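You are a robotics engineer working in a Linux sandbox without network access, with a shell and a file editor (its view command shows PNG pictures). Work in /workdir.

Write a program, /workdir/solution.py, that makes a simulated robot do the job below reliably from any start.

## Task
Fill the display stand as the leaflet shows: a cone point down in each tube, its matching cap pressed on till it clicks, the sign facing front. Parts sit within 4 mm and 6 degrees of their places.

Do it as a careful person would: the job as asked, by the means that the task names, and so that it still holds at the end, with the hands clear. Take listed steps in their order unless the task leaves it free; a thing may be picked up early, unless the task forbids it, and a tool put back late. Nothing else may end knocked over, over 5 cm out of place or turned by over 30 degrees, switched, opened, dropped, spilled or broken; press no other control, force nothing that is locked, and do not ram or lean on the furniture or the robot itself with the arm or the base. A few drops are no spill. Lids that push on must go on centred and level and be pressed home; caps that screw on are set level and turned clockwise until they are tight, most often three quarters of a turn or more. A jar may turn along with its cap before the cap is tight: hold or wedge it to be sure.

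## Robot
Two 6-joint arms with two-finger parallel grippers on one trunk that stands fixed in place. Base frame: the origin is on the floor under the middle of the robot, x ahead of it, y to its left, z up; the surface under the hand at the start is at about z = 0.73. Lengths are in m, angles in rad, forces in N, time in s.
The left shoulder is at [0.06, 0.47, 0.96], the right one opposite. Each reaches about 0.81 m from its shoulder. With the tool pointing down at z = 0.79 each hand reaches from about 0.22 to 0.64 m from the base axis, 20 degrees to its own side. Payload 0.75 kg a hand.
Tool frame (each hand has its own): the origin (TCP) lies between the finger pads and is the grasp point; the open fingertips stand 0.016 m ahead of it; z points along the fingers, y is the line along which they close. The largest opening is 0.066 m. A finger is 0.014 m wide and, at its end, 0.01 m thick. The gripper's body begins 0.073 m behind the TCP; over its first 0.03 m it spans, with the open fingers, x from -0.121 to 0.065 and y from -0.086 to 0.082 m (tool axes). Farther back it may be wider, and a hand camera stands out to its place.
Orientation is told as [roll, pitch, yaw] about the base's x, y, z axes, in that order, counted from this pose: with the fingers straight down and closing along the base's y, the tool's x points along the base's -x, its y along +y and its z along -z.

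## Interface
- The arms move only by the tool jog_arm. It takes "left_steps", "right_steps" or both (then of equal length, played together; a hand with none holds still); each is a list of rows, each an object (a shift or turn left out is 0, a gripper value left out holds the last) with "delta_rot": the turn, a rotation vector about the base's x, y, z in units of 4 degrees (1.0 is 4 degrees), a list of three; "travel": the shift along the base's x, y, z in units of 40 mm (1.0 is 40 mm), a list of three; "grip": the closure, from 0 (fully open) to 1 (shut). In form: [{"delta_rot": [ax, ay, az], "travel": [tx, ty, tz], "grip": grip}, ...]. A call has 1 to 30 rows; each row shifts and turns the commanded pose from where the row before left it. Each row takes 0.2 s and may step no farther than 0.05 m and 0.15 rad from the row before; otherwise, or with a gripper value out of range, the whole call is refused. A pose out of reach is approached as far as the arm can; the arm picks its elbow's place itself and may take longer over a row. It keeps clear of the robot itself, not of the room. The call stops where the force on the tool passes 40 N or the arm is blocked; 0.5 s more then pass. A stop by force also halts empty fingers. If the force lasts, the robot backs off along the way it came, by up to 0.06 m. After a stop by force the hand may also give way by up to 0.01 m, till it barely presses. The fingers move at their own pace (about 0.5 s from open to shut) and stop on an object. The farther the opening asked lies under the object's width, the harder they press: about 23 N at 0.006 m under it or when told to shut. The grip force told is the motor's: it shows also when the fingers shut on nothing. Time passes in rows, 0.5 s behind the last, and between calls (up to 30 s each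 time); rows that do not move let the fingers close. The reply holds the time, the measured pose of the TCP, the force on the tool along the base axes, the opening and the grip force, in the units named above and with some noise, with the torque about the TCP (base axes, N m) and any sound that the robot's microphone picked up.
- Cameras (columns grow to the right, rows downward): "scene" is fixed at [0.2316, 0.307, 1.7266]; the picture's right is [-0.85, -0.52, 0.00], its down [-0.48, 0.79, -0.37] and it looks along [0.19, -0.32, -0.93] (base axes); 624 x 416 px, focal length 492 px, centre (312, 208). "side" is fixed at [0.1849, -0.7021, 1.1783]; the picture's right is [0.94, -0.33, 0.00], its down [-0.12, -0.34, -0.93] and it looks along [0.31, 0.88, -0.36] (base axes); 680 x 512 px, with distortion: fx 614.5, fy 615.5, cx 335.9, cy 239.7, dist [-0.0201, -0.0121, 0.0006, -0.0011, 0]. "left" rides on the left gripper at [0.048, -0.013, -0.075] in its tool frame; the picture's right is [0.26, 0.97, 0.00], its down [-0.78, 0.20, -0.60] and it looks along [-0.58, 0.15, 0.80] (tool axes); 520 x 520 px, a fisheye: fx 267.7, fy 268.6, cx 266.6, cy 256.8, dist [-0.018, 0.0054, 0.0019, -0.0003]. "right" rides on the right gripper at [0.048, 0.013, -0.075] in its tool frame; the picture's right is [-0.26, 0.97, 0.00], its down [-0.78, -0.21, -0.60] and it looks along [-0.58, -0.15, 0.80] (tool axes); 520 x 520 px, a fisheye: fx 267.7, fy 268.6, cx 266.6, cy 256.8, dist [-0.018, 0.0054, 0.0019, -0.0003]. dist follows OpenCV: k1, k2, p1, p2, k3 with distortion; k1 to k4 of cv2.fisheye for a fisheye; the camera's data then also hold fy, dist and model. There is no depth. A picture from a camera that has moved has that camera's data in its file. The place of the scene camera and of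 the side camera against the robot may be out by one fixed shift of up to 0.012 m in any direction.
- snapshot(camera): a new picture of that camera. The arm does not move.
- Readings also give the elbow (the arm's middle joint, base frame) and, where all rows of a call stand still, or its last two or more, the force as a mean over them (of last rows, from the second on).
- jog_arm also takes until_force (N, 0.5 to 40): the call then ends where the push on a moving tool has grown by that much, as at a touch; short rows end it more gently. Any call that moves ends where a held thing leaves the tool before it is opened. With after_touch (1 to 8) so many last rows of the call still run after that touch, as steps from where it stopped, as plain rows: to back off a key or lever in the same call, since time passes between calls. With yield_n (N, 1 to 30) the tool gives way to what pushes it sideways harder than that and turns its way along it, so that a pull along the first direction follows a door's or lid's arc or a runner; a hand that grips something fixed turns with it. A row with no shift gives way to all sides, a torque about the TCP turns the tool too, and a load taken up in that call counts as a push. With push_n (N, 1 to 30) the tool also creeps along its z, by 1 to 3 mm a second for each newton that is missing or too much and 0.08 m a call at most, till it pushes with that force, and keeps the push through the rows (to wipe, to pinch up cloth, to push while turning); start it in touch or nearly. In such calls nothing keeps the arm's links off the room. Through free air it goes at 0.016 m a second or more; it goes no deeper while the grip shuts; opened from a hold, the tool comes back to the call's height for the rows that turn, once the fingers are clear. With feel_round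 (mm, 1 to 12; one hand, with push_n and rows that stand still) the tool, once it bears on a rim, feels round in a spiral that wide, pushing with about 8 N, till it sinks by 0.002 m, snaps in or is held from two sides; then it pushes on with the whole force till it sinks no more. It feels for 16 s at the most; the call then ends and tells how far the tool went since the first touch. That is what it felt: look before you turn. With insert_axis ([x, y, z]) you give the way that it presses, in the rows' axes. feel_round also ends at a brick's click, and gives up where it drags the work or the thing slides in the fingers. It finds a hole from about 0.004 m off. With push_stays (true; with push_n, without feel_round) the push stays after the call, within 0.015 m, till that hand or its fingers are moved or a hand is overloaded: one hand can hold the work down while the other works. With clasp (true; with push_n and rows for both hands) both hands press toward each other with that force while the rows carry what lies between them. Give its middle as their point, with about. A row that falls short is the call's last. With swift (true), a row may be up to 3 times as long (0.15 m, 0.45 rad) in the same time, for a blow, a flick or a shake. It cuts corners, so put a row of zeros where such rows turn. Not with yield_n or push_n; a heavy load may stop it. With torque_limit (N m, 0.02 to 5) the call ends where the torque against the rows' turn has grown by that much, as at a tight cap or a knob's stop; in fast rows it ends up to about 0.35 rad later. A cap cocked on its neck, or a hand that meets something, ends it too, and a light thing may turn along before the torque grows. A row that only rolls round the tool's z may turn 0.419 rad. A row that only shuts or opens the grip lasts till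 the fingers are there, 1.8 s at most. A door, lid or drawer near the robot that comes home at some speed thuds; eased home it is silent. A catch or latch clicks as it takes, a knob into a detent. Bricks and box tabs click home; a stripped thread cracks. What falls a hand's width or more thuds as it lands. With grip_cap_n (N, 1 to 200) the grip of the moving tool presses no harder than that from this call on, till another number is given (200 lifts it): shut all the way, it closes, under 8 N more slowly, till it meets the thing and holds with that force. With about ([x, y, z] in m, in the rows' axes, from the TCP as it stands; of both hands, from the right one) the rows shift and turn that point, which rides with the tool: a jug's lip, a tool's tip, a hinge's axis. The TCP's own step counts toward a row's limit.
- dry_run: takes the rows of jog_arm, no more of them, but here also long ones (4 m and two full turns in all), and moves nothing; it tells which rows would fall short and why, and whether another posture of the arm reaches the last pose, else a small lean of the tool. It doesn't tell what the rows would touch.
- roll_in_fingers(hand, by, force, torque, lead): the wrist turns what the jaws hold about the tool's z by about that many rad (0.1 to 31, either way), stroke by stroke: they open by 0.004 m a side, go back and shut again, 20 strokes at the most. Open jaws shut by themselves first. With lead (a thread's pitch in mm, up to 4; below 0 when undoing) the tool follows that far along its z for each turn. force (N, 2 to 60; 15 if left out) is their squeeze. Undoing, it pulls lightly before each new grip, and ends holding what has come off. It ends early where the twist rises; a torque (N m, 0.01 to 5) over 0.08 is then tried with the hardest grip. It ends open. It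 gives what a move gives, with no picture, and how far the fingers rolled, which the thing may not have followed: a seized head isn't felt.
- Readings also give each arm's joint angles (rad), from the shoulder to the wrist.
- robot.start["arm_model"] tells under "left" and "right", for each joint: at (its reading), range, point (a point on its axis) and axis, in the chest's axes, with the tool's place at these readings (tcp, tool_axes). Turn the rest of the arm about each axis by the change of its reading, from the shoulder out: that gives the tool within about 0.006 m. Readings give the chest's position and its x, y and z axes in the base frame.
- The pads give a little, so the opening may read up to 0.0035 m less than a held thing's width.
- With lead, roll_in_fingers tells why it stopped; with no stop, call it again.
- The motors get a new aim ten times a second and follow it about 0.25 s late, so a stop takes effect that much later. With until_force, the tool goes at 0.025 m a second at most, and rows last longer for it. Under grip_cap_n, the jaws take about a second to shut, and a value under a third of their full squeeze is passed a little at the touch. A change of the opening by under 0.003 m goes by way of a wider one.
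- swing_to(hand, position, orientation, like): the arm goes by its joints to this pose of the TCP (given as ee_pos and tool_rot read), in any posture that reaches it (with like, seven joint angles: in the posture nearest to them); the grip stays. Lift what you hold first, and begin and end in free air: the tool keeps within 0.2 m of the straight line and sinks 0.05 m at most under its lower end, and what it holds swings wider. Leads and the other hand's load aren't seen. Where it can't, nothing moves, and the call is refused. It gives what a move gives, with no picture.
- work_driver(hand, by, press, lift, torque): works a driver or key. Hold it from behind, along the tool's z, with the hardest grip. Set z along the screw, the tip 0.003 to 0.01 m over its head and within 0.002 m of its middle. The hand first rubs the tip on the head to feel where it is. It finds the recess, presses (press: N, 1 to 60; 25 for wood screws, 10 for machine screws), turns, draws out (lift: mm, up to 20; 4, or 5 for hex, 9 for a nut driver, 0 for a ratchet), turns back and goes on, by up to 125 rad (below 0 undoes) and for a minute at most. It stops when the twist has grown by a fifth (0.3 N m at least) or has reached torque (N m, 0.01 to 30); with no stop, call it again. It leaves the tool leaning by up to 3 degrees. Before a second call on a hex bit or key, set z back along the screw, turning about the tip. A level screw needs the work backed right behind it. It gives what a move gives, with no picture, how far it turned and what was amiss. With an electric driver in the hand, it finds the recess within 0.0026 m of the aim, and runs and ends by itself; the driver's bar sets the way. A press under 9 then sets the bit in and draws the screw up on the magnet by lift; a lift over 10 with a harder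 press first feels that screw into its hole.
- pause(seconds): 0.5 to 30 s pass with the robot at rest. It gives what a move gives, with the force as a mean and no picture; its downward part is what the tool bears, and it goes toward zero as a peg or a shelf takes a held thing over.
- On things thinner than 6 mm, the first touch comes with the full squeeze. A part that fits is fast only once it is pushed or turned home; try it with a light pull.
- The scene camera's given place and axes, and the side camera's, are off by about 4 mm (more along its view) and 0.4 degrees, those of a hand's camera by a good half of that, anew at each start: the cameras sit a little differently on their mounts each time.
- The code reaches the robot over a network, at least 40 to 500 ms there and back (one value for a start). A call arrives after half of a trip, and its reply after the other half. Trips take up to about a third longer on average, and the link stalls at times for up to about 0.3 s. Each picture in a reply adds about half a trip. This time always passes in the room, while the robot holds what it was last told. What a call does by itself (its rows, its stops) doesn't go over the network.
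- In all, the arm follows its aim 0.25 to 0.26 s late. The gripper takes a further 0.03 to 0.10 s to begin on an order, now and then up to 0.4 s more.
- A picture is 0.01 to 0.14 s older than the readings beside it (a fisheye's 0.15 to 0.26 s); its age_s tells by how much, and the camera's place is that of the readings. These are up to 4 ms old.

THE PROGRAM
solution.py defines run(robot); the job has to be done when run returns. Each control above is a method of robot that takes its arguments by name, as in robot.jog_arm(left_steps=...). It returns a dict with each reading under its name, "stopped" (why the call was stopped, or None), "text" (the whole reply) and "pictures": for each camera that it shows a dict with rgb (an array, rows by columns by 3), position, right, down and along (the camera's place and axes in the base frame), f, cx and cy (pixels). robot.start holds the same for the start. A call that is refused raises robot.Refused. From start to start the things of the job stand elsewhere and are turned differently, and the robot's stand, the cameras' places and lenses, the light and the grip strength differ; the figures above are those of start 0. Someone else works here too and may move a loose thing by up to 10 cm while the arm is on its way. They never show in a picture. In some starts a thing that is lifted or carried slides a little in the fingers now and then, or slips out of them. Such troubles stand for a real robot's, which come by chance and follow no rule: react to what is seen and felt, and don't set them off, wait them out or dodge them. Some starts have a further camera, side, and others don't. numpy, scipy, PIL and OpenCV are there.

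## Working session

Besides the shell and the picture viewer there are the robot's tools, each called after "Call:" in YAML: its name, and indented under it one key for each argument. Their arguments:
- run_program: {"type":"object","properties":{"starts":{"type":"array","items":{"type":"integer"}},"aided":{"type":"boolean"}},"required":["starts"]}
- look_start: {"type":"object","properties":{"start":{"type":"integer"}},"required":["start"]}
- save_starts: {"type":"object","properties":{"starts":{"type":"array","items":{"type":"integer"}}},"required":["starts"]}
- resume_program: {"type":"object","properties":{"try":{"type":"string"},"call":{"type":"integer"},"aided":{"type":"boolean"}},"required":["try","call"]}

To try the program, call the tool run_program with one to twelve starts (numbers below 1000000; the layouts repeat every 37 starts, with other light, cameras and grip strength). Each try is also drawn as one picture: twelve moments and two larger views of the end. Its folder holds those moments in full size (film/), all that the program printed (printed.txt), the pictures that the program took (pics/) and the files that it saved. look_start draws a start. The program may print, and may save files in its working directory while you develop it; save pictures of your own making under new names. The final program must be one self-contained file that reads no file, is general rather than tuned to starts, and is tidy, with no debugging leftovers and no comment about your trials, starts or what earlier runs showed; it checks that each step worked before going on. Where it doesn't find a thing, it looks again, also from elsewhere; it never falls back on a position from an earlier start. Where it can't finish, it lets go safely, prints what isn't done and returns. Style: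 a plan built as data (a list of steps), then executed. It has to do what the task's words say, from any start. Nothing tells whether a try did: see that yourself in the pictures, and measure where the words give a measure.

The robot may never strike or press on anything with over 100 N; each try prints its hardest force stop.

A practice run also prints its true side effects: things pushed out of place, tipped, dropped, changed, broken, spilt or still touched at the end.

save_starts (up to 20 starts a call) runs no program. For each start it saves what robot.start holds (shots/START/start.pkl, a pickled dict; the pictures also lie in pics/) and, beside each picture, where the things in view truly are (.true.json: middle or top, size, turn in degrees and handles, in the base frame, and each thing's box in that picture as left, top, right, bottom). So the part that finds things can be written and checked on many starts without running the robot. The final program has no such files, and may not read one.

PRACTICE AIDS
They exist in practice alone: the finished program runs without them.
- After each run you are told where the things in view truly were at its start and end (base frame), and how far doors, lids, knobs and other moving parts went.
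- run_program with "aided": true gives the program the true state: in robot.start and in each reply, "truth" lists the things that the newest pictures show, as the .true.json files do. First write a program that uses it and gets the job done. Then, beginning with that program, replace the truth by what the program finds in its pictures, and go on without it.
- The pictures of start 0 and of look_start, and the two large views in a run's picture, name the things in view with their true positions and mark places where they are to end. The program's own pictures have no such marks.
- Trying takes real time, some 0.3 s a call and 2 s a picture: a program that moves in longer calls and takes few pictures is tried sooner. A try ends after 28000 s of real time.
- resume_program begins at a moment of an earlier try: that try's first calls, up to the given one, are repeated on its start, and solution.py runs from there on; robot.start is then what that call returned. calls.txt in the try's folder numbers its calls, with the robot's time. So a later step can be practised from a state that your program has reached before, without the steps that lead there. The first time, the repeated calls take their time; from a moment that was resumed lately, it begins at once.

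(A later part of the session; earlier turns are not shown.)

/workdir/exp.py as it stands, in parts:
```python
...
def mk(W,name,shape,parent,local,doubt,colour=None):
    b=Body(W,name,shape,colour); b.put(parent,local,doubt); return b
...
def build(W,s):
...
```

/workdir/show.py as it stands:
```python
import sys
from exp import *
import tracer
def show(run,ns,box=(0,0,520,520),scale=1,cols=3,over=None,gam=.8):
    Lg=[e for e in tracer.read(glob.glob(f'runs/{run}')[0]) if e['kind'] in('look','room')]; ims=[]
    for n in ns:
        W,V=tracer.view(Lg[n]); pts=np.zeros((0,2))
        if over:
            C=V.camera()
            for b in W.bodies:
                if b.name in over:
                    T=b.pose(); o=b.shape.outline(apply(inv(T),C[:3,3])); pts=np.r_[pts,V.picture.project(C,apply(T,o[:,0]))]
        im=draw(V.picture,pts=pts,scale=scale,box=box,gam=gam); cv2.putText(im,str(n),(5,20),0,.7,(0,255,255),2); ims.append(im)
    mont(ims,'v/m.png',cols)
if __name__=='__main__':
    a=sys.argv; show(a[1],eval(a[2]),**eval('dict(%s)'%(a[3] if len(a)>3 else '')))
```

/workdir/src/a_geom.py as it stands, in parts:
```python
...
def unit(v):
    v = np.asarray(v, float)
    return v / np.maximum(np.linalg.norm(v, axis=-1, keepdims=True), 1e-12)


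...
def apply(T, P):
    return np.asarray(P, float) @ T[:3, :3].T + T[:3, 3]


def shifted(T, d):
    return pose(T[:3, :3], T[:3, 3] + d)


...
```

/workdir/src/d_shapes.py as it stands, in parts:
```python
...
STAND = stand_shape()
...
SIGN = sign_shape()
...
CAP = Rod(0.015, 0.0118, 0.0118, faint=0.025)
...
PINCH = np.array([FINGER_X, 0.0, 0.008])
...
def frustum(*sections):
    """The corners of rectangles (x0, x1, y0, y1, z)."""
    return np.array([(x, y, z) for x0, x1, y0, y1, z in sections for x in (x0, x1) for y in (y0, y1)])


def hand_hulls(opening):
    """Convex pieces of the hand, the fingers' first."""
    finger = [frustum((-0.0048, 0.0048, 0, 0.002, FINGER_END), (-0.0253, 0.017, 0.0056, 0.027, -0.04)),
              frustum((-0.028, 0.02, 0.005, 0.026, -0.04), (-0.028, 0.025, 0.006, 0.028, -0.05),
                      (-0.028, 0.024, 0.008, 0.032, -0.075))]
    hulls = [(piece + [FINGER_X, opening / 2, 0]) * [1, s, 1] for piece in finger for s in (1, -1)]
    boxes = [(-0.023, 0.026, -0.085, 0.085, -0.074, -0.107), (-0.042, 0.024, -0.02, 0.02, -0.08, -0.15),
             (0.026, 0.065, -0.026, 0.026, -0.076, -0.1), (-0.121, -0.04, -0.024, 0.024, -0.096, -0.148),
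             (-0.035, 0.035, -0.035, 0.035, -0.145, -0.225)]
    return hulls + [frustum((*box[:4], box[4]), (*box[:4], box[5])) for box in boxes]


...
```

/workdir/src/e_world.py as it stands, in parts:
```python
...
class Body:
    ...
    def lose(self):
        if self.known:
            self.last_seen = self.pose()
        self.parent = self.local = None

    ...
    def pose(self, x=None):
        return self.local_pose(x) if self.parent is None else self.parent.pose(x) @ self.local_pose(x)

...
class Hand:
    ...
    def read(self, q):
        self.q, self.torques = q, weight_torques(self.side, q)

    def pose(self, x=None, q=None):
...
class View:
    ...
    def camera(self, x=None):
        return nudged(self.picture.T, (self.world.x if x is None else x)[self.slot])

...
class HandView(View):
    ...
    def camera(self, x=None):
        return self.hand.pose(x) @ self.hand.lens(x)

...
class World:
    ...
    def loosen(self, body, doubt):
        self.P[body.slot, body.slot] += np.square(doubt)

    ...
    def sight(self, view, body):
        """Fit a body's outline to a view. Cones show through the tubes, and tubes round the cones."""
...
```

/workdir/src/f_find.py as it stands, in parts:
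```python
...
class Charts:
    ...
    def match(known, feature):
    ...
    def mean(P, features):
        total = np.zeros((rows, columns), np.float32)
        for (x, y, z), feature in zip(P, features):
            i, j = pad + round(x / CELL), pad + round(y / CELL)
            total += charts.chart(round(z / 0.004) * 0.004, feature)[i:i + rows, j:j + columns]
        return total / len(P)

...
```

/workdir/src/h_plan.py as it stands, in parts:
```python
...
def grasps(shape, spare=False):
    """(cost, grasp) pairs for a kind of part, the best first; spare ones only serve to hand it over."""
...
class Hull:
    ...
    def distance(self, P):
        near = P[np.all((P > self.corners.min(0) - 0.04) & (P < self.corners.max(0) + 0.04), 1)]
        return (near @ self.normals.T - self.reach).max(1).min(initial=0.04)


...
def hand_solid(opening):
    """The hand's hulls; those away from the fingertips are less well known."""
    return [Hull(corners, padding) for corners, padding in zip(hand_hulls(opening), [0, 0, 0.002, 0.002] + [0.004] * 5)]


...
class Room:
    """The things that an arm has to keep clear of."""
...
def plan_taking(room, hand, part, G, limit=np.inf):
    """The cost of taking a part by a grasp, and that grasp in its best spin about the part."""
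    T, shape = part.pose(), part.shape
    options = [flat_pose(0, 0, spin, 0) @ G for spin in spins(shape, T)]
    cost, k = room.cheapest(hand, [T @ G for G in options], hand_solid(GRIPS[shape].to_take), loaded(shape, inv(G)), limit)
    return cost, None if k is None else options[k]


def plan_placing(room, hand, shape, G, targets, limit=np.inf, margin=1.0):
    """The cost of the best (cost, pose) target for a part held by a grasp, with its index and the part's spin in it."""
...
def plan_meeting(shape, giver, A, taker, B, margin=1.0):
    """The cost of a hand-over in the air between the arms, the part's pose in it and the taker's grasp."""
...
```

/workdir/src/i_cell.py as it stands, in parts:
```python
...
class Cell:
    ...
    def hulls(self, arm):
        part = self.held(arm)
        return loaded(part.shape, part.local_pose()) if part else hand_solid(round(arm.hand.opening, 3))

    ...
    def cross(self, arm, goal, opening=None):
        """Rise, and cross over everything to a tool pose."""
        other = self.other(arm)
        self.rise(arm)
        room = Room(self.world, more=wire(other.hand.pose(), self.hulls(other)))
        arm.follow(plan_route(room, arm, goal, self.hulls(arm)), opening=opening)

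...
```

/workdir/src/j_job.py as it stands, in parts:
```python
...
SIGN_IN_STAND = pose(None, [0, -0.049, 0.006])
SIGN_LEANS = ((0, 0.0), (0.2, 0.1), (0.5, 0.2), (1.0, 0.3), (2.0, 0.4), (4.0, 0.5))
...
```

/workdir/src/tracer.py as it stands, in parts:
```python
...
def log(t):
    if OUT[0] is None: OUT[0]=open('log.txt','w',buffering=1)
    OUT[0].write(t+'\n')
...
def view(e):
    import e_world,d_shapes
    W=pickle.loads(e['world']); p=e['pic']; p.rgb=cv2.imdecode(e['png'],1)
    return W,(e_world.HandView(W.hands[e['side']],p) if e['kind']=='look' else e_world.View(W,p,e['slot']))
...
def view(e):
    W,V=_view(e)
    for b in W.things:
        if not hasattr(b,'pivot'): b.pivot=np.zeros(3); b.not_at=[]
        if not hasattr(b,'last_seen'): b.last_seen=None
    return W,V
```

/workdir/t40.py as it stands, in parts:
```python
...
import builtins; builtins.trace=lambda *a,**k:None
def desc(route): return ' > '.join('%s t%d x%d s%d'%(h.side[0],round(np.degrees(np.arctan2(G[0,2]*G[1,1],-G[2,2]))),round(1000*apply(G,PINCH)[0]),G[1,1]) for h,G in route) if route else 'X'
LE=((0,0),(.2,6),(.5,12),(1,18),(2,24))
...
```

```bash
cd /workdir && grep -B22 -m1 "TROUBLE the cone is not" runs/019_start109/log.txt | grep -vE "rack|holder" | cut -c1-100; grep -B75 -m1 "TROUBLE the tube" runs/019_start109/log.txt | grep -E "look|tube [01]|SLID|entered|stand " | cut -c1-100 | head -30;  grep -B60 -m1 "TROUBLE the pink" runs/019_start104/log.txt | grep -E "look|tube [01]|SLID|pink|stand " | cut -c1-100 | head -24
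```

```text
cone seen [ 0.6 -0.7 66.3] (t421)
   move r t423 miss 0.4 -0.6 1.5 T w11.9
cone down [ 0.8 -0.4  1.5] (t423)
   jaws 28.0 F 0.0
   move r t426 miss -1.8 -0.4 -1.6 w28.0
  look 66 right
    stand 0.91/191 s1.5 x -0.2 6.7 0.0 -0.0 -0.0 12.4
    cone 0.41/54 s0.8 x 0.2 -0.0 0.0 -2.1 6.8 0.0
   move r t429 miss 0.4 0.5 0.6 w66.0
  look 67 right
    stand 0.81/200 s2.6 x -0.4 6.4 0.0 -0.0 -0.0 12.5
    cone 0.35/54 s2.2 x -0.3 0.3 0.1 -17.7 -14.4 -0.0
   move r t433 miss -0.3 -0.5 -0.3 w66.0
  look 68 right
    stand 0.91/184 s2.1 x -0.8 6.4 0.0 -0.0 -0.0 13.2
    cone 0.54/54 s2.5 x 0.1 -0.1 -0.2 9.7 27.2 -0.0
   move r t438 miss 1.6 1.0 4.0 w66.0
  look 69 right
    stand 0.91/186 s0.8 x -0.9 6.3 0.0 -0.0 -0.0 13.0
    cone 0.52/54 s1.4 x -0.1 0.4 0.2 -3.0 8.3 0.0
TROUBLE the cone is not in its place (t438)
  look 1 right
    stand 0.91/368 s1.3 x -3.9 8.8 -0.0 0.0 0.0 24.3
  look 2 right
    stand 0.95/355 s0.7 x -7.1 8.0 -0.0 0.0 0.0 24.2
  look 3 right
    stand 0.91/368 s2.3 x -10.5 8.8 0.0 -0.0 -0.0 24.6
  look 4 left
    stand 0.84/357 s5.0 x -3.6 6.4 0.0 -0.0 -0.0 28.2
  look 5 left
    stand 0.91/360 s1.0 x -2.5 6.1 0.0 -0.0 -0.0 27.6
  look 6 left
    stand 0.92/348 s1.8 x -1.6 6.8 0.0 -0.0 -0.0 24.8
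== stand a tube in hole 3 (t55)
  look 7 left
    tube 0.93/54 s1.0 x -0.1 0.0 0.4 -0.5 0.2 -0.0
  look 8 left
    stand 0.91/127 s0.6 x 1.6 8.6 0.0 -0.0 -0.0 18.0
    tube 0.56/59 s2.0 x 0.2 0.2 -0.8 6.8 46.1 0.0
  look 9 left
    stand 1.00/133 s1.2 x 1.5 8.7 0.0 -0.0 -0.0 17.9
    tube 0.73/59 s1.5 x 1.3 0.2 -0.4 2.2 -1.1 0.0
    SLID [-1.  1.  4. -2. 27.  1.] tube 0.90/60 s0.6 x 0.4 0.1 -0.1 -0.8 3.2 0.0
tube entered [ 2.  -4.7 25.6] mouth 27.8 inside 16.8 aside [-0.6  0.6  0. ] (t83)
  look 10 left
    stand 0.91/151 s1.3 x 1.4 8.8 0.0 -0.0 -0.0 17.9
    tube 0.66/61 s1.5 x 0.8 0.3 -0.3 -1.7 6.7 0.0
    SLID [ 6.  0. -4. -3. 55.  2.] tube 0.85/60 s0.4 x 0.3 -0.1 0.0 1.1 3.7 -0.0
tube entered [ 1.2 -1.1 23.2] mouth 27.8 inside 16.8 aside [-1.3  1.4 -0. ] (t89)
  look 11 left
    stand 0.89/136 s0.8 x 1.4 8.8 0.0 -0.0 -0.0 17.9
  look 87 right
    pink cap 0.85/52 s2.7 x 5.9 -0.4 -0.0 0.0 0.0 0.0
  look 88 right
    stand 1.00/5 s0.8 x -9.4 6.6 0.0 0.0 -0.0 9.4
    pink cap 0.96/52 s1.4 x 6.0 -0.6 -0.0 0.0 -0.0 0.0
  look 89 right
    stand 0.94/89 s1.4 x -9.5 6.5 0.0 0.0 -0.0 9.5
    pink cap 0.93/29 s1.8 x -1.5 0.1 0.7 -1.7 -17.7 -0.0
    tube 0.75/52 s1.7 x -0.3 -0.5 0.3 8.7 -0.5 0.0
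  look 90 right
    stand 0.90/100 s2.0 x -9.6 6.7 0.0 0.0 -0.0 9.8
    pink cap 0.97/29 s0.4 x -1.6 0.2 0.8 -4.0 -18.1 -0.0
    tube 0.80/45 s0.6 x -0.3 -0.5 0.3 9.0 -0.9 0.0
pink cap entered [ 2.5  2.  10.9] mouth 9.0 inside 2.0 aside [-0.4 -0.3  0. ] (t605)
  look 91 right
    stand 0.94/95 s1.4 x -9.7 6.8 0.0 0.0 -0.0 10.0
    pink cap 0.79/29 s0.8 x -1.5 0.1 0.8 -3.6 -14.2 -0.0
    SLID [ 0.  0. -1.  3. 40. -2.] pink cap 0.97/29 s0.2 x -0.1 0.0 0.0 -1.5 2.1 -0.0
    tube 0.66/47 s1.8 x -0.2 -0.5 0.3 9.3 -1.4 0.0
pink cap entered [1.8 2.5 9.8] mouth 9.0 inside 2.0 aside [-1.2 -0.9  0. ] (t610)
  look 92 right
    stand 0.94/85 s1.3 x -9.8 6.8 0.0 0.0 -0.0 10.4
    pink cap 0.38/29 s0.4 x -0.1 0.0 0.0 -1.5 5.2 -0.0
    SLID [  1.   0.  -1.  -0. 116.   2.] pink cap 0.96/28 s0.2 x -0.1 0.0 0.0 0.3 4.6 -0.0
```

```bash
cd /workdir && python show.py 019_start109 "[8,9,10]" "box=(170,40,370,320),scale=2.5,cols=3,over=['tube','stand']" && cp v/m.png v/a.png; python show.py 019_start109 "[8,9,10]" "box=(170,40,370,320),scale=2.5,cols=3" && python -c "
import cv2,numpy as np
cv2.imwrite('v/a.png',np.vstack([cv2.imread('v/a.png'),cv2.imread('v/m.png')]))"; python show.py 019_start109 "[66,68,69]" "box=(140,60,400,320),scale=2.2,cols=3,over=['cone']"
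```

```text
(no output)
```

View /workdir/v/a.png

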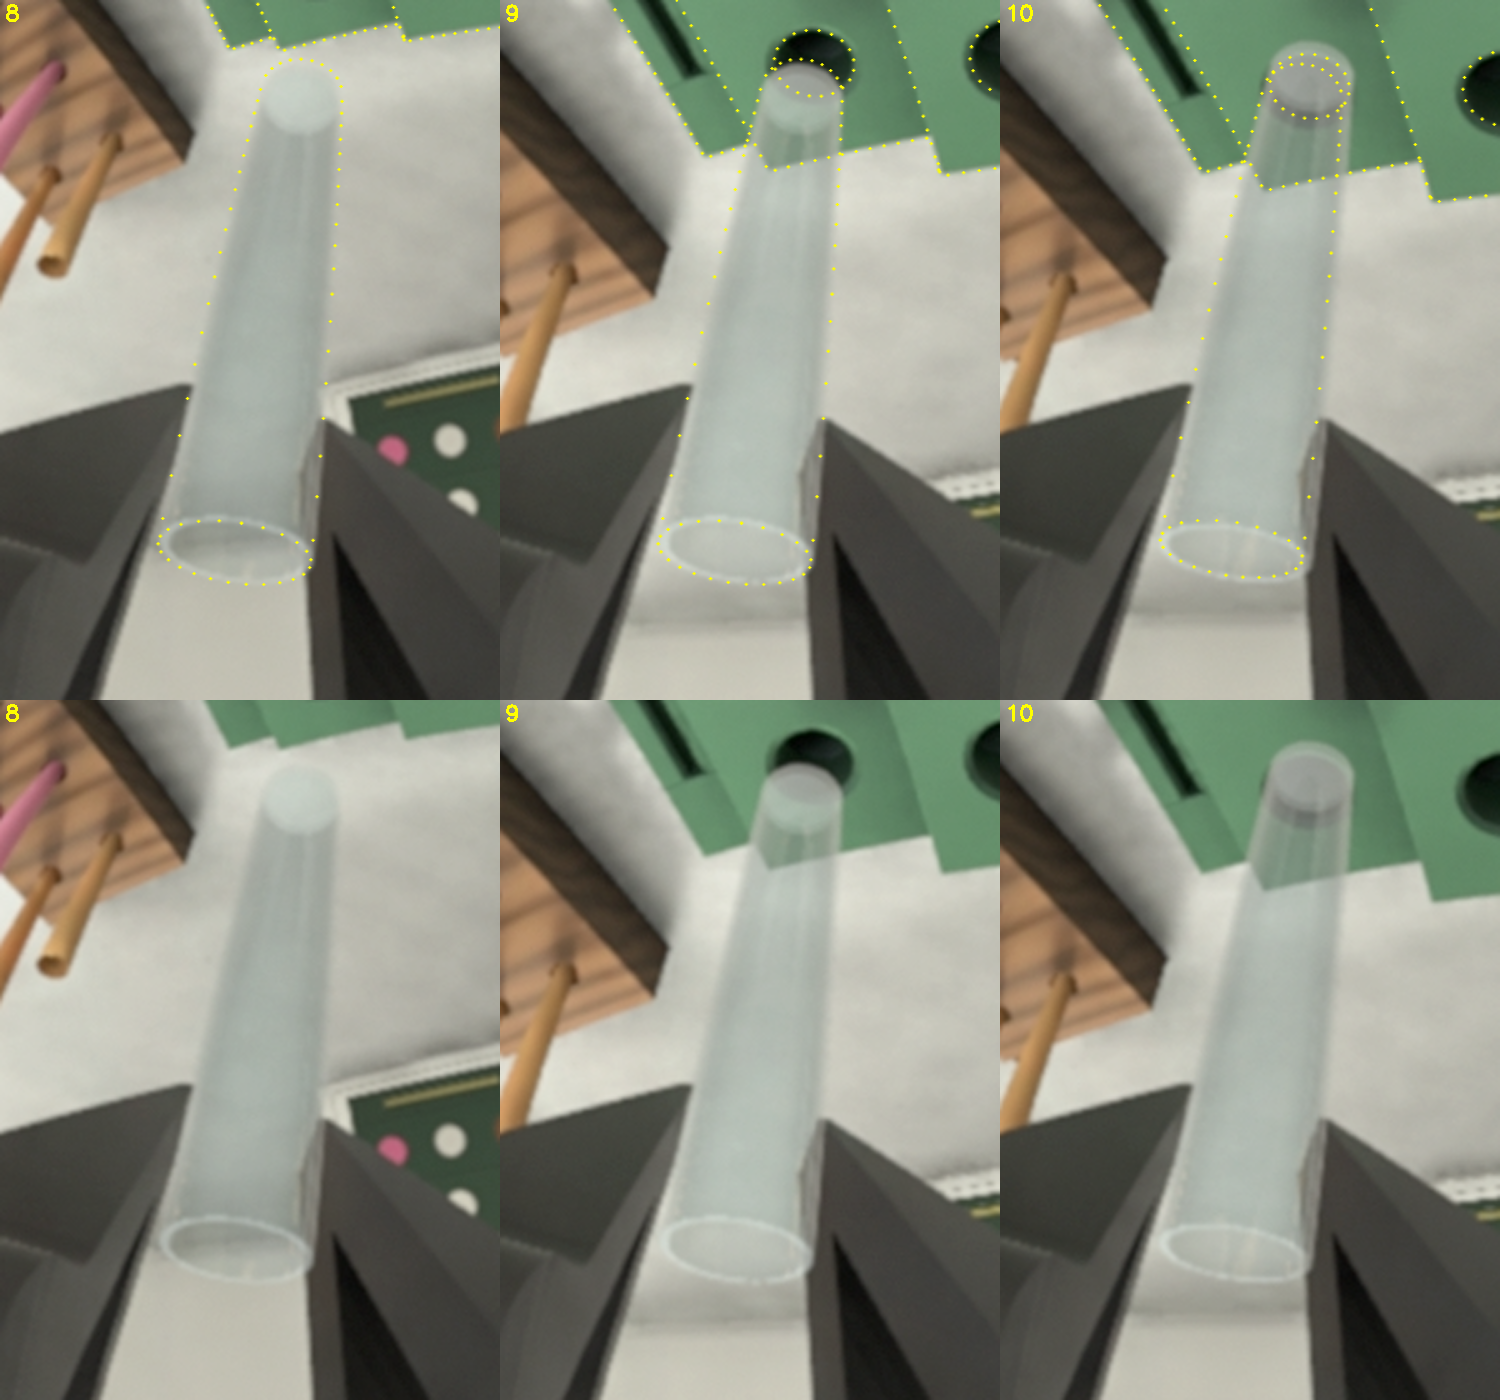

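View /workdir/v/m.png

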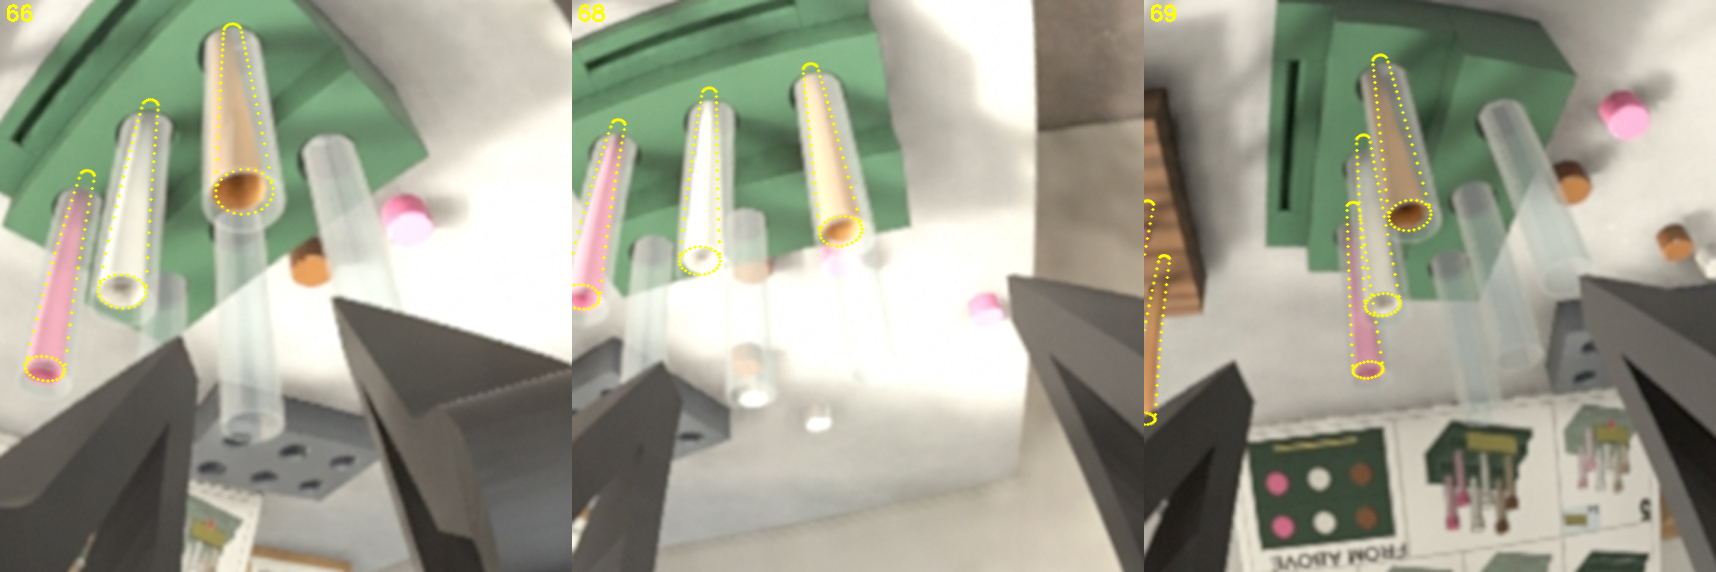

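```bash
cd /workdir && cat > t47.py <<'E'
import glob,re,sys,collections
st=collections.defaultdict(list)
for d in sorted(glob.glob('runs/%s_*'%sys.argv[1])):
    cur=None
    for l in open(d+'/log.txt'):
        if l.startswith('=='): cur=[d[-3:],None,0]; new=True
        m=re.match(r'fetch (?:\w+ )?(\w+) cost .*tilt (\d+)',l)
        if m and cur and cur[1] is None: cur[1]=int(m[2]); st[m[1]].append(cur)
        if ' entered ' in l: cur[2]+=1
for k,v in st.items():
    print(k,len(v),'retries:',[tuple(c) for c in v if c[2]>1]); print('   tilts',sorted(collections.Counter(c[1] for c in v).items()))
E
python t47.py 019; python show.py 019_start104 "[89,90,92]" "box=(180,150,380,350),scale=2.8,cols=3,over=['tube','pink cap']" && cp v/m.png v/a.png; python show.py 019_start104 "[89,90,92]" "box=(180,150,380,350),scale=2.8,cols=3" && python -c "
import cv2,numpy as np
cv2.imwrite('v/a.png',np.vstack([cv2.imread('v/a.png'),cv2.imread('v/m.png')]))"
```

```text
tube 72 retries: [('101', 20, 2), ('102', 30, 2), ('102', 35, 2), ('102', 40, 4), ('103', 35, 2), ('103', 30, 3), ('104', 25, 2), ('104', 35, 2), ('105', 20, 2), ('109', 30, 11), ('109', 25, 2), ('109', 30, 2)]
   tilts [(10, 8), (15, 18), (20, 17), (25, 9), (30, 10), (35, 6), (40, 3), (45, 1)]
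cone 71 retries: [('105', 20, 3), ('109', 25, 6)]
   tilts [(15, 2), (20, 8), (25, 12), (30, 18), (35, 11), (40, 16), (45, 3), (50, 1)]
cap 57 retries: [('100', 20, 4), ('101', 0, 2), ('102', 10, 2), ('104', 40, 12), ('108', 0, 8)]
   tilts [(0, 18), (5, 7), (10, 7), (15, 6), (20, 7), (25, 6), (30, 3), (35, 1), (40, 2)]
sign 9 retries: [('101', 40, 2), ('104', 5, 2), ('110', 25, 5)]
   tilts [(0, 2), (5, 1), (10, 1), (15, 1), (25, 2), (40, 1), (50, 1)]
```

View /workdir/v/a.png

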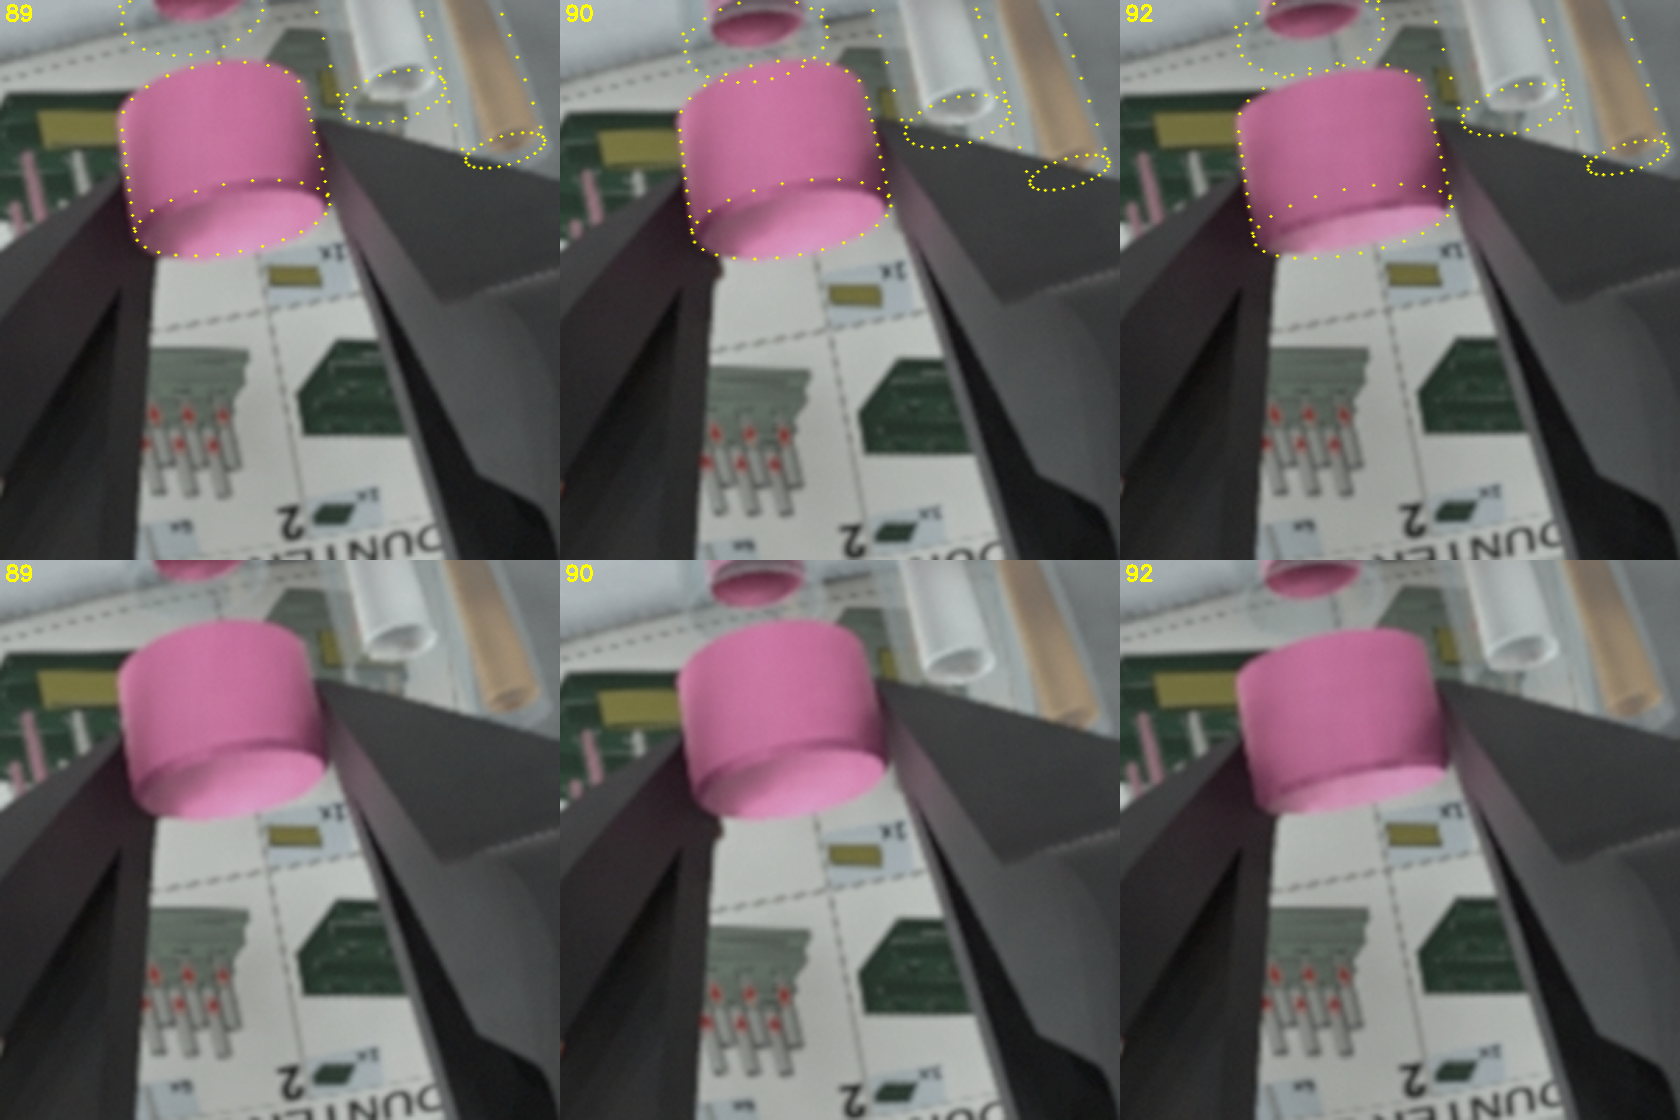

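```bash
cd /workdir && cat > t48.py <<'E'
from exp import *
import re
def one(d):
    out=[]; T=None; hist=[]
    for e in tracer.read(d):
        if e['kind']=='jog': T=e['T']; side=e['side']; q=e['q']
        if e['kind']=='note':
            m=re.match(r'(?:\w+ )?(\w+) entered \[(.*?)\] mouth (\S+) inside (\S+) aside \[(.*?)\]',e['text'])
            if m:
                off=np.array(m[2].split(),float); asd=np.array(m[5].split(),float); ok=off[2]<(float(m[3])+float(m[4]))/2
                a=unit(np.r_[-T[:2,0],0]); b=np.cross(UP,a); r=unit((T[:3,3]-SHOULDER[side])*[1,1,0])
                out.append((m[1],d[-3:],side[0],ok,np.degrees(np.arccos(-T[2,2])),off@a,off@b,off[2],asd@a,asd@b,a@r))
    return out
if __name__=='__main__':
    from multiprocessing import Pool
    R=sum(Pool(2).map(one,sorted(glob.glob('runs/%s_*'%sys.argv[1]))),[])
    for k in ('tube','cone','cap','sign'):
        for lo,hi in ((0,12),(12,23),(23,33),(33,90)):
            for ok in (True,False):
                v=np.array([r[4:] for r in R if r[0]==k and r[3]==ok and lo<=r[4]<hi])
                if len(v): print(k,lo,hi,'ok ' if ok else 'BAD',len(v),'along %.1f+-%.1f across %.1f+-%.1f z %.1f+-%.1f'%(v[:,1].mean(),v[:,1].std(),v[:,2].mean(),v[:,2].std(),v[:,3].mean(),v[:,3].std()),'aside %.1f'%v[:,4].mean())
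E
python t48.py 019
```

```text
tube 0 12 ok  8 along 0.4+-0.5 across -0.1+-0.7 z 17.1+-0.6 aside -0.9
tube 12 23 ok  34 along 0.0+-0.7 across 0.1+-0.7 z 17.2+-0.7 aside -1.0
tube 12 23 BAD 1 along 4.0+-0.0 across 0.2+-0.0 z 24.8+-0.0 aside -1.0
tube 23 33 ok  18 along 0.2+-0.7 across -0.0+-0.8 z 17.4+-1.1 aside -1.2
tube 23 33 BAD 8 along 4.0+-1.1 across 0.1+-1.1 z 26.1+-1.8 aside -1.1
tube 33 90 ok  12 along -0.1+-1.0 across 0.3+-0.7 z 17.8+-0.9 aside -1.2
tube 33 90 BAD 15 along 2.4+-1.1 across 0.8+-1.2 z 23.9+-1.0 aside -0.9
cone 0 12 ok  1 along -0.9+-0.0 across 0.4+-0.0 z 62.3+-0.0 aside 0.0
cone 12 23 ok  13 along 0.4+-1.1 across 0.3+-0.9 z 65.2+-1.6 aside 0.0
cone 23 33 ok  28 along 0.3+-0.7 across 0.3+-0.8 z 65.8+-1.2 aside 0.0
cone 23 33 BAD 1 along 5.2+-0.0 across -1.0+-0.0 z 73.6+-0.0 aside 0.0
cone 33 90 ok  32 along 0.1+-1.3 across 0.1+-0.8 z 64.6+-3.2 aside 0.0
cone 33 90 BAD 3 along 4.2+-0.9 across -1.2+-0.3 z 73.7+-0.2 aside -0.3
cap 0 12 ok  32 along -0.1+-0.7 across -0.0+-0.7 z 1.8+-1.0 aside -0.4
cap 0 12 BAD 7 along 5.3+-1.9 across 0.8+-0.5 z 20.4+-8.0 aside -0.3
cap 12 23 ok  13 along 0.1+-0.8 across -0.2+-0.9 z 1.8+-1.0 aside -0.5
cap 12 23 BAD 3 along 0.8+-0.3 across -0.3+-0.3 z 9.1+-0.1 aside -0.8
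cap 23 33 ok  10 along -0.5+-0.6 across -0.1+-0.5 z 1.4+-0.5 aside -0.5
cap 33 90 ok  3 along -0.7+-0.4 across -0.3+-0.7 z 1.8+-0.5 aside -0.8
cap 33 90 BAD 11 along 1.6+-1.0 across 1.8+-0.9 z 10.7+-0.4 aside -0.4
sign 12 23 ok  3 along 1.4+-0.5 across -0.4+-0.4 z 1.9+-0.7 aside 0.0
sign 23 33 ok  4 along 0.4+-0.7 across 0.1+-0.4 z 0.9+-0.5 aside 0.0
sign 23 33 BAD 5 along 3.3+-1.2 across 1.1+-0.4 z 5.5+-0.9 aside 0.1
sign 33 90 ok  2 along -0.8+-0.6 across 0.5+-0.1 z 0.6+-1.0 aside 0.1
sign 33 90 BAD 1 along 4.2+-0.0 across 1.1+-0.0 z 9.8+-0.0 aside 0.1
```

```bash
cd /workdir && cat > t49.py <<'E'
from exp import *
def one(d):
    L=[e for e in tracer.read(d) if e['kind']=='look']; W0=pickle.loads(L[5]['world']); W1=pickle.loads(L[-1]['world'])
    o=d[-3:]
    for a,b in zip(W0.things[:5],W1.things[:5]):
        if a.known and b.known: g=gap(a.pose(),b.pose()); o+=' | %s %.0f %.0f'%(a.name[:4],1000*np.linalg.norm(g[:2]),np.degrees(g[5]))
    ops=collections.defaultdict(list)
    return o
import collections
if __name__=='__main__':
    from multiprocessing import Pool
    for o in Pool(2).map(one,sorted(glob.glob('runs/%s_*'%sys.argv[1]))): print(o)
E
python t49.py 019; cat runs/019_start100/calls.txt | head -5; ls runs/019_start100 | head -20; du -sh runs; df -h . | tail -1
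```

```text
100 | stan 1 1 | leaf 4 1 | cone 1 0 | tube 7 -1 | sign 3 1
101 | stan 5 1 | leaf 6 0 | cone 5 1 | tube 8 -0 | sign 6 0
102 | stan 1 -0 | leaf 1 -0 | cone 3 -0 | tube 2 1 | sign 2 -0
103 | stan 2 -0 | leaf 2 -0 | cone 3 -0 | tube 2 -0 | sign 3 -1
104 | stan 1 0 | leaf 3 0 | cone 2 0 | tube 4 1 | sign 2 0
105 | stan 1 -1 | leaf 1 -0 | cone 1 -0 | tube 2 0 | sign 0 -0
106 | stan 0 -0 | leaf 1 0 | cone 0 0 | tube 1 0 | sign 1 0
107 | stan 3 -1 | leaf 2 -1 | cone 2 -1 | tube 4 -1 | sign 1 -0
108 | stan 3 0 | leaf 4 0 | cone 2 0 | tube 4 0 | sign 3 -0
109 | stan 2 -1 | leaf 5 -1 | cone 1 -1 | tube 5 -0 | sign 3 -1
110 | stan 2 1 | leaf 1 0 | cone 1 0 | tube 1 0 | sign 1 0
111 | stan 2 -0 | leaf 2 -0 | cone 2 -0 | tube 6 -0 | sign 3 -0
1 3.6 s jog_arm
2 8.3 s jog_arm
3 8.7 s snapshot
4 27.8 s jog_arm
5 28.0 s snapshot
calls.txt
film
film.png
log.txt
pics
printed.txt
solution.py
trace.pkl
2.8G	runs
/dev/vda        252G  4.9G   77G   6% /
```

```bash
cd /workdir && cat > t50.py <<'E'
from exp import *
import builtins; builtins.trace=lambda *a,**k:None
def outer(s):
    o=s.outline
    if len(o)<4: return np.zeros(len(s.hits),bool)
    side=unit(np.cross(o[:,0],o[:,1]))@o[:,0].T
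    return (side.min(1)>-2e-4)|(side.max(1)<2e-4)
def one(d):
    rng=np.random.default_rng(0); out=[]
    L=[e for e in tracer.read(d) if e['kind']=='look']
    for e in L[6::3]:
        W,V=tracer.view(e); S=W.things[0]
        if not S.known or np.linalg.norm(S.foot-V.camera()[:3,3])>.27: continue
        s=W.sight(V,S)
        if len(s.hits)<40: continue
        o=outer(s); out.append((1,s.share,s.hits[o].mean() if o.any() else 0,len(o),o.sum(),int(d[-3:]),e['n']))
        a=rng.uniform(0,6.3); S.local=shifted(S.local,rng.uniform(.025,.07)*np.array([np.cos(a),np.sin(a),0])); W.loosen(S,[.005,.005,0,0,0,.05]); T0=S.pose()
        s=W.sight(V,S)
        if len(s.hits)<40: continue
        o=outer(s); out.append((0,s.share,s.hits[o].mean() if o.any() else 0,len(o),o.sum(),int(d[-3:]),e['n']))
    return out
if __name__=='__main__':
    from multiprocessing import Pool
    R=np.array(sum(Pool(2).map(one,sorted(glob.glob('runs/019_*'))),[])); np.set_printoptions(suppress=True,precision=2,linewidth=150)
    T,F=R[R[:,0]==1],R[R[:,0]==0]; print(len(T),len(F))
    for name,f in (('share',lambda r:r[:,1]),('outer',lambda r:r[:,2]),('mix',lambda r:(r[:,1]+r[:,2])/2)):
        print(name,'true low',np.sort(f(T))[:12],'false high',np.sort(f(F))[-12:])
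    print(T[np.argsort(T[:,1]+T[:,2])[:6]]); print(F[np.argsort(-F[:,1]-F[:,2])[:6]])
E
python t50.py
```

```text
160 155
share true low [0.38 0.73 0.75 0.76 0.78 0.78 0.79 0.81 0.82 0.82 0.82 0.82] false high [0.53 0.56 0.56 0.56 0.56 0.57 0.58 0.59 0.59 0.63 0.7  0.8 ]
outer true low [0.15 0.68 0.77 0.81 0.81 0.84 0.88 0.93 0.93 0.93 0.94 0.95] false high [0.74 0.75 0.78 0.78 0.78 0.8  0.85 0.85 0.89 0.89 1.   1.  ]
mix true low [0.26 0.75 0.78 0.82 0.84 0.84 0.88 0.88 0.88 0.89 0.89 0.89] false high [0.59 0.59 0.61 0.63 0.65 0.65 0.65 0.67 0.68 0.72 0.76 0.9 ]
[[  1.     0.38   0.15 197.    41.   105.    16.  ]
 [  1.     0.73   0.77 126.    26.   104.   121.  ]
 [  1.     0.88   0.68 243.    78.   111.    13.  ]
 [  1.     0.84   0.81  79.    36.   104.    28.  ]
 [  1.     0.88   0.81  88.    36.   111.    43.  ]
 [  1.     0.75   0.93 106.    27.   110.   112.  ]]
[[  0.     0.8    1.   260.    60.   109.    31.  ]
 [  0.     0.52   1.   153.    15.   103.    49.  ]
 [  0.     0.59   0.85  81.    52.   103.    34.  ]
 [  0.     0.58   0.78 102.     9.   101.   106.  ]
 [  0.     0.44   0.89 144.    53.   100.   103.  ]
 [  0.     0.56   0.74 109.    31.   100.    64.  ]]
```

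```bash
cd /workdir && cat > t51.py <<'E'
from exp import *
for run,ts in (('018_start21',(131,135,160)),('018_start14',(174,179,218)),('018_start10',(107,113,153))):
    L=tracer.read('runs/'+run)
    for t in ts:
        for e in L:
            if e['kind']=='look': last=e
            if e['kind']=='jog' and e['t']>=t-.5: break
        W=pickle.loads(last['world']); T=e['T']; hulls=hand_solid(round(e['opening'],3))
        for rack,sh in ((W.things[2],CONE),(W.things[3],TUBE)):
            for seat in rack.shape.seats:
                B=rack.pose()@pose(None,seat); P=apply(inv(T)@B,sh.skin); d=[h.distance(P) for h in hulls]
                if min(d)<.012:
                    k=np.argmin(d); h=hulls[k]; p=P[np.argmin((P@h.normals.T-h.reach).max(1))]
                    print(run,t,sh.tag,'hull',k,round(min(d)*1000,1),'point',(p*1000).round(), e['reply'][e['side']+'_force'])
E
python t51.py
```

```text
018_start21 131 TUBE hull 5 -8.5 point [  20.   15. -126.] [-9.5, 4.3, 8.1]
018_start21 131 TUBE hull 8 4.8 point [  44.   26. -164.] [-9.5, 4.3, 8.1]
018_start21 131 TUBE hull 8 -3.5 point [  35.  -22. -145.] [-9.5, 4.3, 8.1]
018_start21 135 TUBE hull 5 -7.7 point [  20.   14. -128.] [-10.2, 4.4, 8.8]
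018_start21 135 TUBE hull 8 5.5 point [  44.   25. -166.] [-10.2, 4.4, 8.8]
018_start21 135 TUBE hull 8 -3.7 point [  35.  -23. -146.] [-10.2, 4.4, 8.8]
018_start21 160 TUBE hull 5 -8.6 point [  19.   15. -128.] [9.1, -3.9, 6.1]
018_start21 160 TUBE hull 8 5.0 point [  44.   25. -165.] [9.1, -3.9, 6.1]
018_start21 160 TUBE hull 8 -4.4 point [  35.  -22. -146.] [9.1, -3.9, 6.1]
018_start14 174 CONE hull 6 3.0 point [  68.   22. -107.] [-6.1, -4.5, 11.0]
018_start14 174 CONE hull 6 -15.4 point [ 50.  -7. -87.] [-6.1, -4.5, 11.0]
018_start14 174 CONE hull 6 6.7 point [  68.  -37. -101.] [-6.1, -4.5, 11.0]
018_start14 179 CONE hull 6 2.9 point [  72.   16. -102.] [-6.9, -5.4, 10.3]
018_start14 179 CONE hull 6 -15.5 point [ 50.  -8. -88.] [-6.9, -5.4, 10.3]
018_start14 179 CONE hull 6 7.0 point [  68.  -37. -101.] [-6.9, -5.4, 10.3]
018_start14 218 CONE hull 6 2.2 point [  71.   18. -101.] [-6.6, -4.7, 13.6]
018_start14 218 CONE hull 6 -15.5 point [ 52.  -7. -89.] [-6.6, -4.7, 13.6]
018_start14 218 CONE hull 6 4.8 point [  62.  -33. -105.] [-6.6, -4.7, 13.6]
018_start10 107 CONE hull 4 -6.2 point [ 24. -78. -77.] [-7.8, -12.1, 15.2]
018_start10 107 CONE hull 4 -5.3 point [-13. -71. -75.] [-7.8, -12.1, 15.2]
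018_start10 107 CONE hull 4 4.2 point [-23. -93. -83.] [-7.8, -12.1, 15.2]
018_start10 113 CONE hull 4 -6.2 point [ 24. -78. -76.] [-8.2, -10.9, 15.0]
018_start10 113 CONE hull 4 -5.3 point [-13. -72. -75.] [-8.2, -10.9, 15.0]
018_start10 113 CONE hull 4 4.8 point [-23. -94. -83.] [-8.2, -10.9, 15.0]
018_start10 153 CONE hull 4 -5.2 point [ 25. -78. -75.] [-9.1, -11.1, 15.1]
018_start10 153 CONE hull 4 -4.1 point [-12. -72. -74.] [-9.1, -11.1, 15.1]
018_start10 153 CONE hull 4 5.3 point [-22. -94. -82.] [-9.1, -11.1, 15.1]
```

```bash
cd /workdir && python - <<'E'
p='src/d_shapes.py'; s=open(p).read()
s=s.replace("""             (0.026, 0.065, -0.026, 0.026, -0.076, -0.1), (-0.121, -0.04, -0.024, 0.024, -0.096, -0.148),
             (-0.035, 0.035, -0.035, 0.035, -0.145, -0.225)]
    return hulls + [frustum((*box[:4], box[4]), (*box[:4], box[5])) for box in boxes]
""","""             (0.026, 0.065, -0.026, 0.026, -0.076, -0.1), (-0.035, 0.035, -0.035, 0.035, -0.145, -0.225)]
    back_camera = frustum((-0.121, -0.1, -0.024, 0.024, -0.088), (-0.121, -0.04, -0.024, 0.024, -0.1),
                          (-0.121, -0.04, -0.024, 0.024, -0.148))
    return hulls + [back_camera] + [frustum((*box[:4], box[4]), (*box[:4], box[5])) for box in boxes]
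""")
open(p,'w').write(s)
E
cat > t52.py <<'E'
from exp import *
import builtins; builtins.trace=lambda *a,**k:None
from j_job import SIGN_IN_STAND,SIGN_LEANS
def d1(h,G): return '%s t%d x%d s%d'%(h.side[0],round(np.degrees(np.arctan2(G[0,2]*G[1,1],-G[2,2]))),round(1000*apply(G,PINCH)[0]),G[1,1])
def setup(s):
    W=World(); B=build(W,s); S=B['stand']
    for k,t in enumerate(B['tubes']):
        t.put(S,pose(None,STAND.seats[k]),np.zeros(6)); mk(W,'cap',CAP,t,pose(None,[0,0,.108]),np.zeros(6))
    for b in B['cones']+B['caps']: b.lose()
    sign=B['sign']; room=Room(W,(sign,))
    tg=[(cost, S.pose()@SIGN_IN_STAND @ pose(rot([lean, 0, 0]), 0.037 * UP) @ pose(None, -0.033 * UP)) for cost, lean in SIGN_LEANS]
    return W,sign,room,tg
if __name__=='__main__':
  for s in eval(sys.argv[1]):
    W,sign,room,tg=setup(s)
    takes=[(c+plan_taking(room,h,sign,G)[0],h,G) for c,G in grasps(SIGN) for h in W.hands.values()]; takes=[t for t in takes if t[0]<99]
    ends=[(c+r[0],h,G,r[1]) for c,G in grasps(SIGN) for h in W.hands.values() for r in [plan_placing(room,h,SIGN,G,tg)] if r[0]<99]
    print(s,'takes',sorted(d1(h,G) for c,h,G in takes)); print('ends',sorted(d1(h,G)+' L%d c%.1f'%(k,c) for c,h,G,k in ends))
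    t0=time.time(); ok=[(a[0]+b[0]+m,d1(*a[1:3]),d1(*b[1:3])) for a in takes for b in ends if a[1] is not b[1] for m in [plan_meeting(SIGN,*a[1:3],*b[1:3])[0]] if m<99]
    print(sorted(ok)[:5],len(ok),time.time()-t0)
E
python t52.py "[13]"
```

```text
13 takes ['r t-10 x-38 s1', 'r t-10 x0 s1', 'r t-10 x38 s1', 'r t-15 x-38 s1', 'r t-15 x0 s1', 'r t-15 x38 s1', 'r t-20 x-38 s1', 'r t-20 x0 s1', 'r t-20 x38 s1', 'r t-25 x-38 s1', 'r t-25 x0 s1', 'r t-25 x38 s1', 'r t-30 x-38 s1', 'r t-30 x0 s1', 'r t-30 x38 s1', 'r t-5 x0 s1', 'r t-5 x38 s-1', 'r t-5 x38 s1', 'r t0 x0 s1', 'r t0 x38 s-1', 'r t0 x38 s1', 'r t10 x0 s-1', 'r t10 x38 s-1', 'r t10 x38 s1', 'r t15 x-38 s-1', 'r t15 x0 s-1', 'r t15 x38 s-1', 'r t20 x-38 s-1', 'r t20 x0 s-1', 'r t20 x38 s-1', 'r t25 x-38 s-1', 'r t25 x0 s-1', 'r t25 x38 s-1', 'r t30 x-38 s-1', 'r t30 x0 s-1', 'r t30 x38 s-1', 'r t35 x-38 s-1', 'r t35 x0 s-1', 'r t35 x38 s-1', 'r t40 x-38 s-1', 'r t40 x0 s-1', 'r t40 x38 s-1', 'r t45 x-38 s-1', 'r t45 x0 s-1', 'r t45 x38 s-1', 'r t5 x0 s-1', 'r t5 x38 s-1', 'r t5 x38 s1', 'r t50 x-38 s-1', 'r t50 x0 s-1', 'r t50 x38 s-1', 'r t55 x-38 s-1', 'r t55 x0 s-1', 'r t55 x38 s-1', 'r t60 x-38 s-1', 'r t60 x0 s-1', 'r t60 x38 s-1', 'r t65 x-38 s0', 'r t65 x0 s0', 'r t65 x38 s0', 'r t70 x0 s-1', 'r t70 x38 s-1']
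ends ['l t-10 x0 s1 L4 c5.1', 'l t-10 x38 s1 L4 c4.4', 'l t-15 x-38 s1 L5 c6.4', 'l t-15 x0 s1 L5 c6.5', 'l t-15 x38 s1 L4 c4.7', 'l t-20 x-38 s1 L5 c6.9', 'l t-20 x38 s1 L3 c4.3', 'l t-25 x-38 s1 L5 c8.2', 'l t-25 x38 s1 L3 c3.9', 'l t-30 x38 s1 L3 c4.2', 'l t-5 x0 s1 L5 c6.1', 'l t-5 x38 s-1 L5 c5.6', 'l t-5 x38 s1 L4 c4.2', 'l t0 x38 s-1 L4 c3.4', 'l t0 x38 s1 L4 c3.8', 'l t10 x0 s-1 L4 c3.9', 'l t10 x38 s-1 L4 c3.3', 'l t15 x-38 s-1 L5 c5.5', 'l t15 x0 s-1 L5 c5.1', 'l t15 x38 s-1 L4 c3.6', 'l t20 x-38 s-1 L5 c5.8', 'l t20 x0 s-1 L5 c6.8', 'l t20 x38 s-1 L3 c3.3', 'l t25 x-38 s-1 L5 c7.0', 'l t25 x38 s-1 L3 c3.0', 'l t30 x38 s-1 L3 c3.4', 'l t35 x38 s-1 L2 c3.7', 'l t40 x38 s-1 L2 c3.2', 'l t45 x38 s-1 L2 c3.3', 'l t5 x0 s-1 L5 c5.3', 'l t5 x38 s-1 L4 c3.2', 'l t5 x38 s1 L5 c5.8', 'l t50 x38 s-1 L2 c3.4', 'l t55 x38 s-1 L1 c3.4', 'l t60 x38 s-1 L1 c3.7', 'l t65 x38 s0 L2 c3.7', 'l t70 x38 s-1 L2 c3.7']
[(np.float64(4.806206273057774), 'r t15 x-38 s-1', 'l t70 x38 s-1'), (np.float64(7.843284908518655), 'r t70 x38 s-1', 'l t15 x-38 s-1')] 2 0.1716296672821045
```

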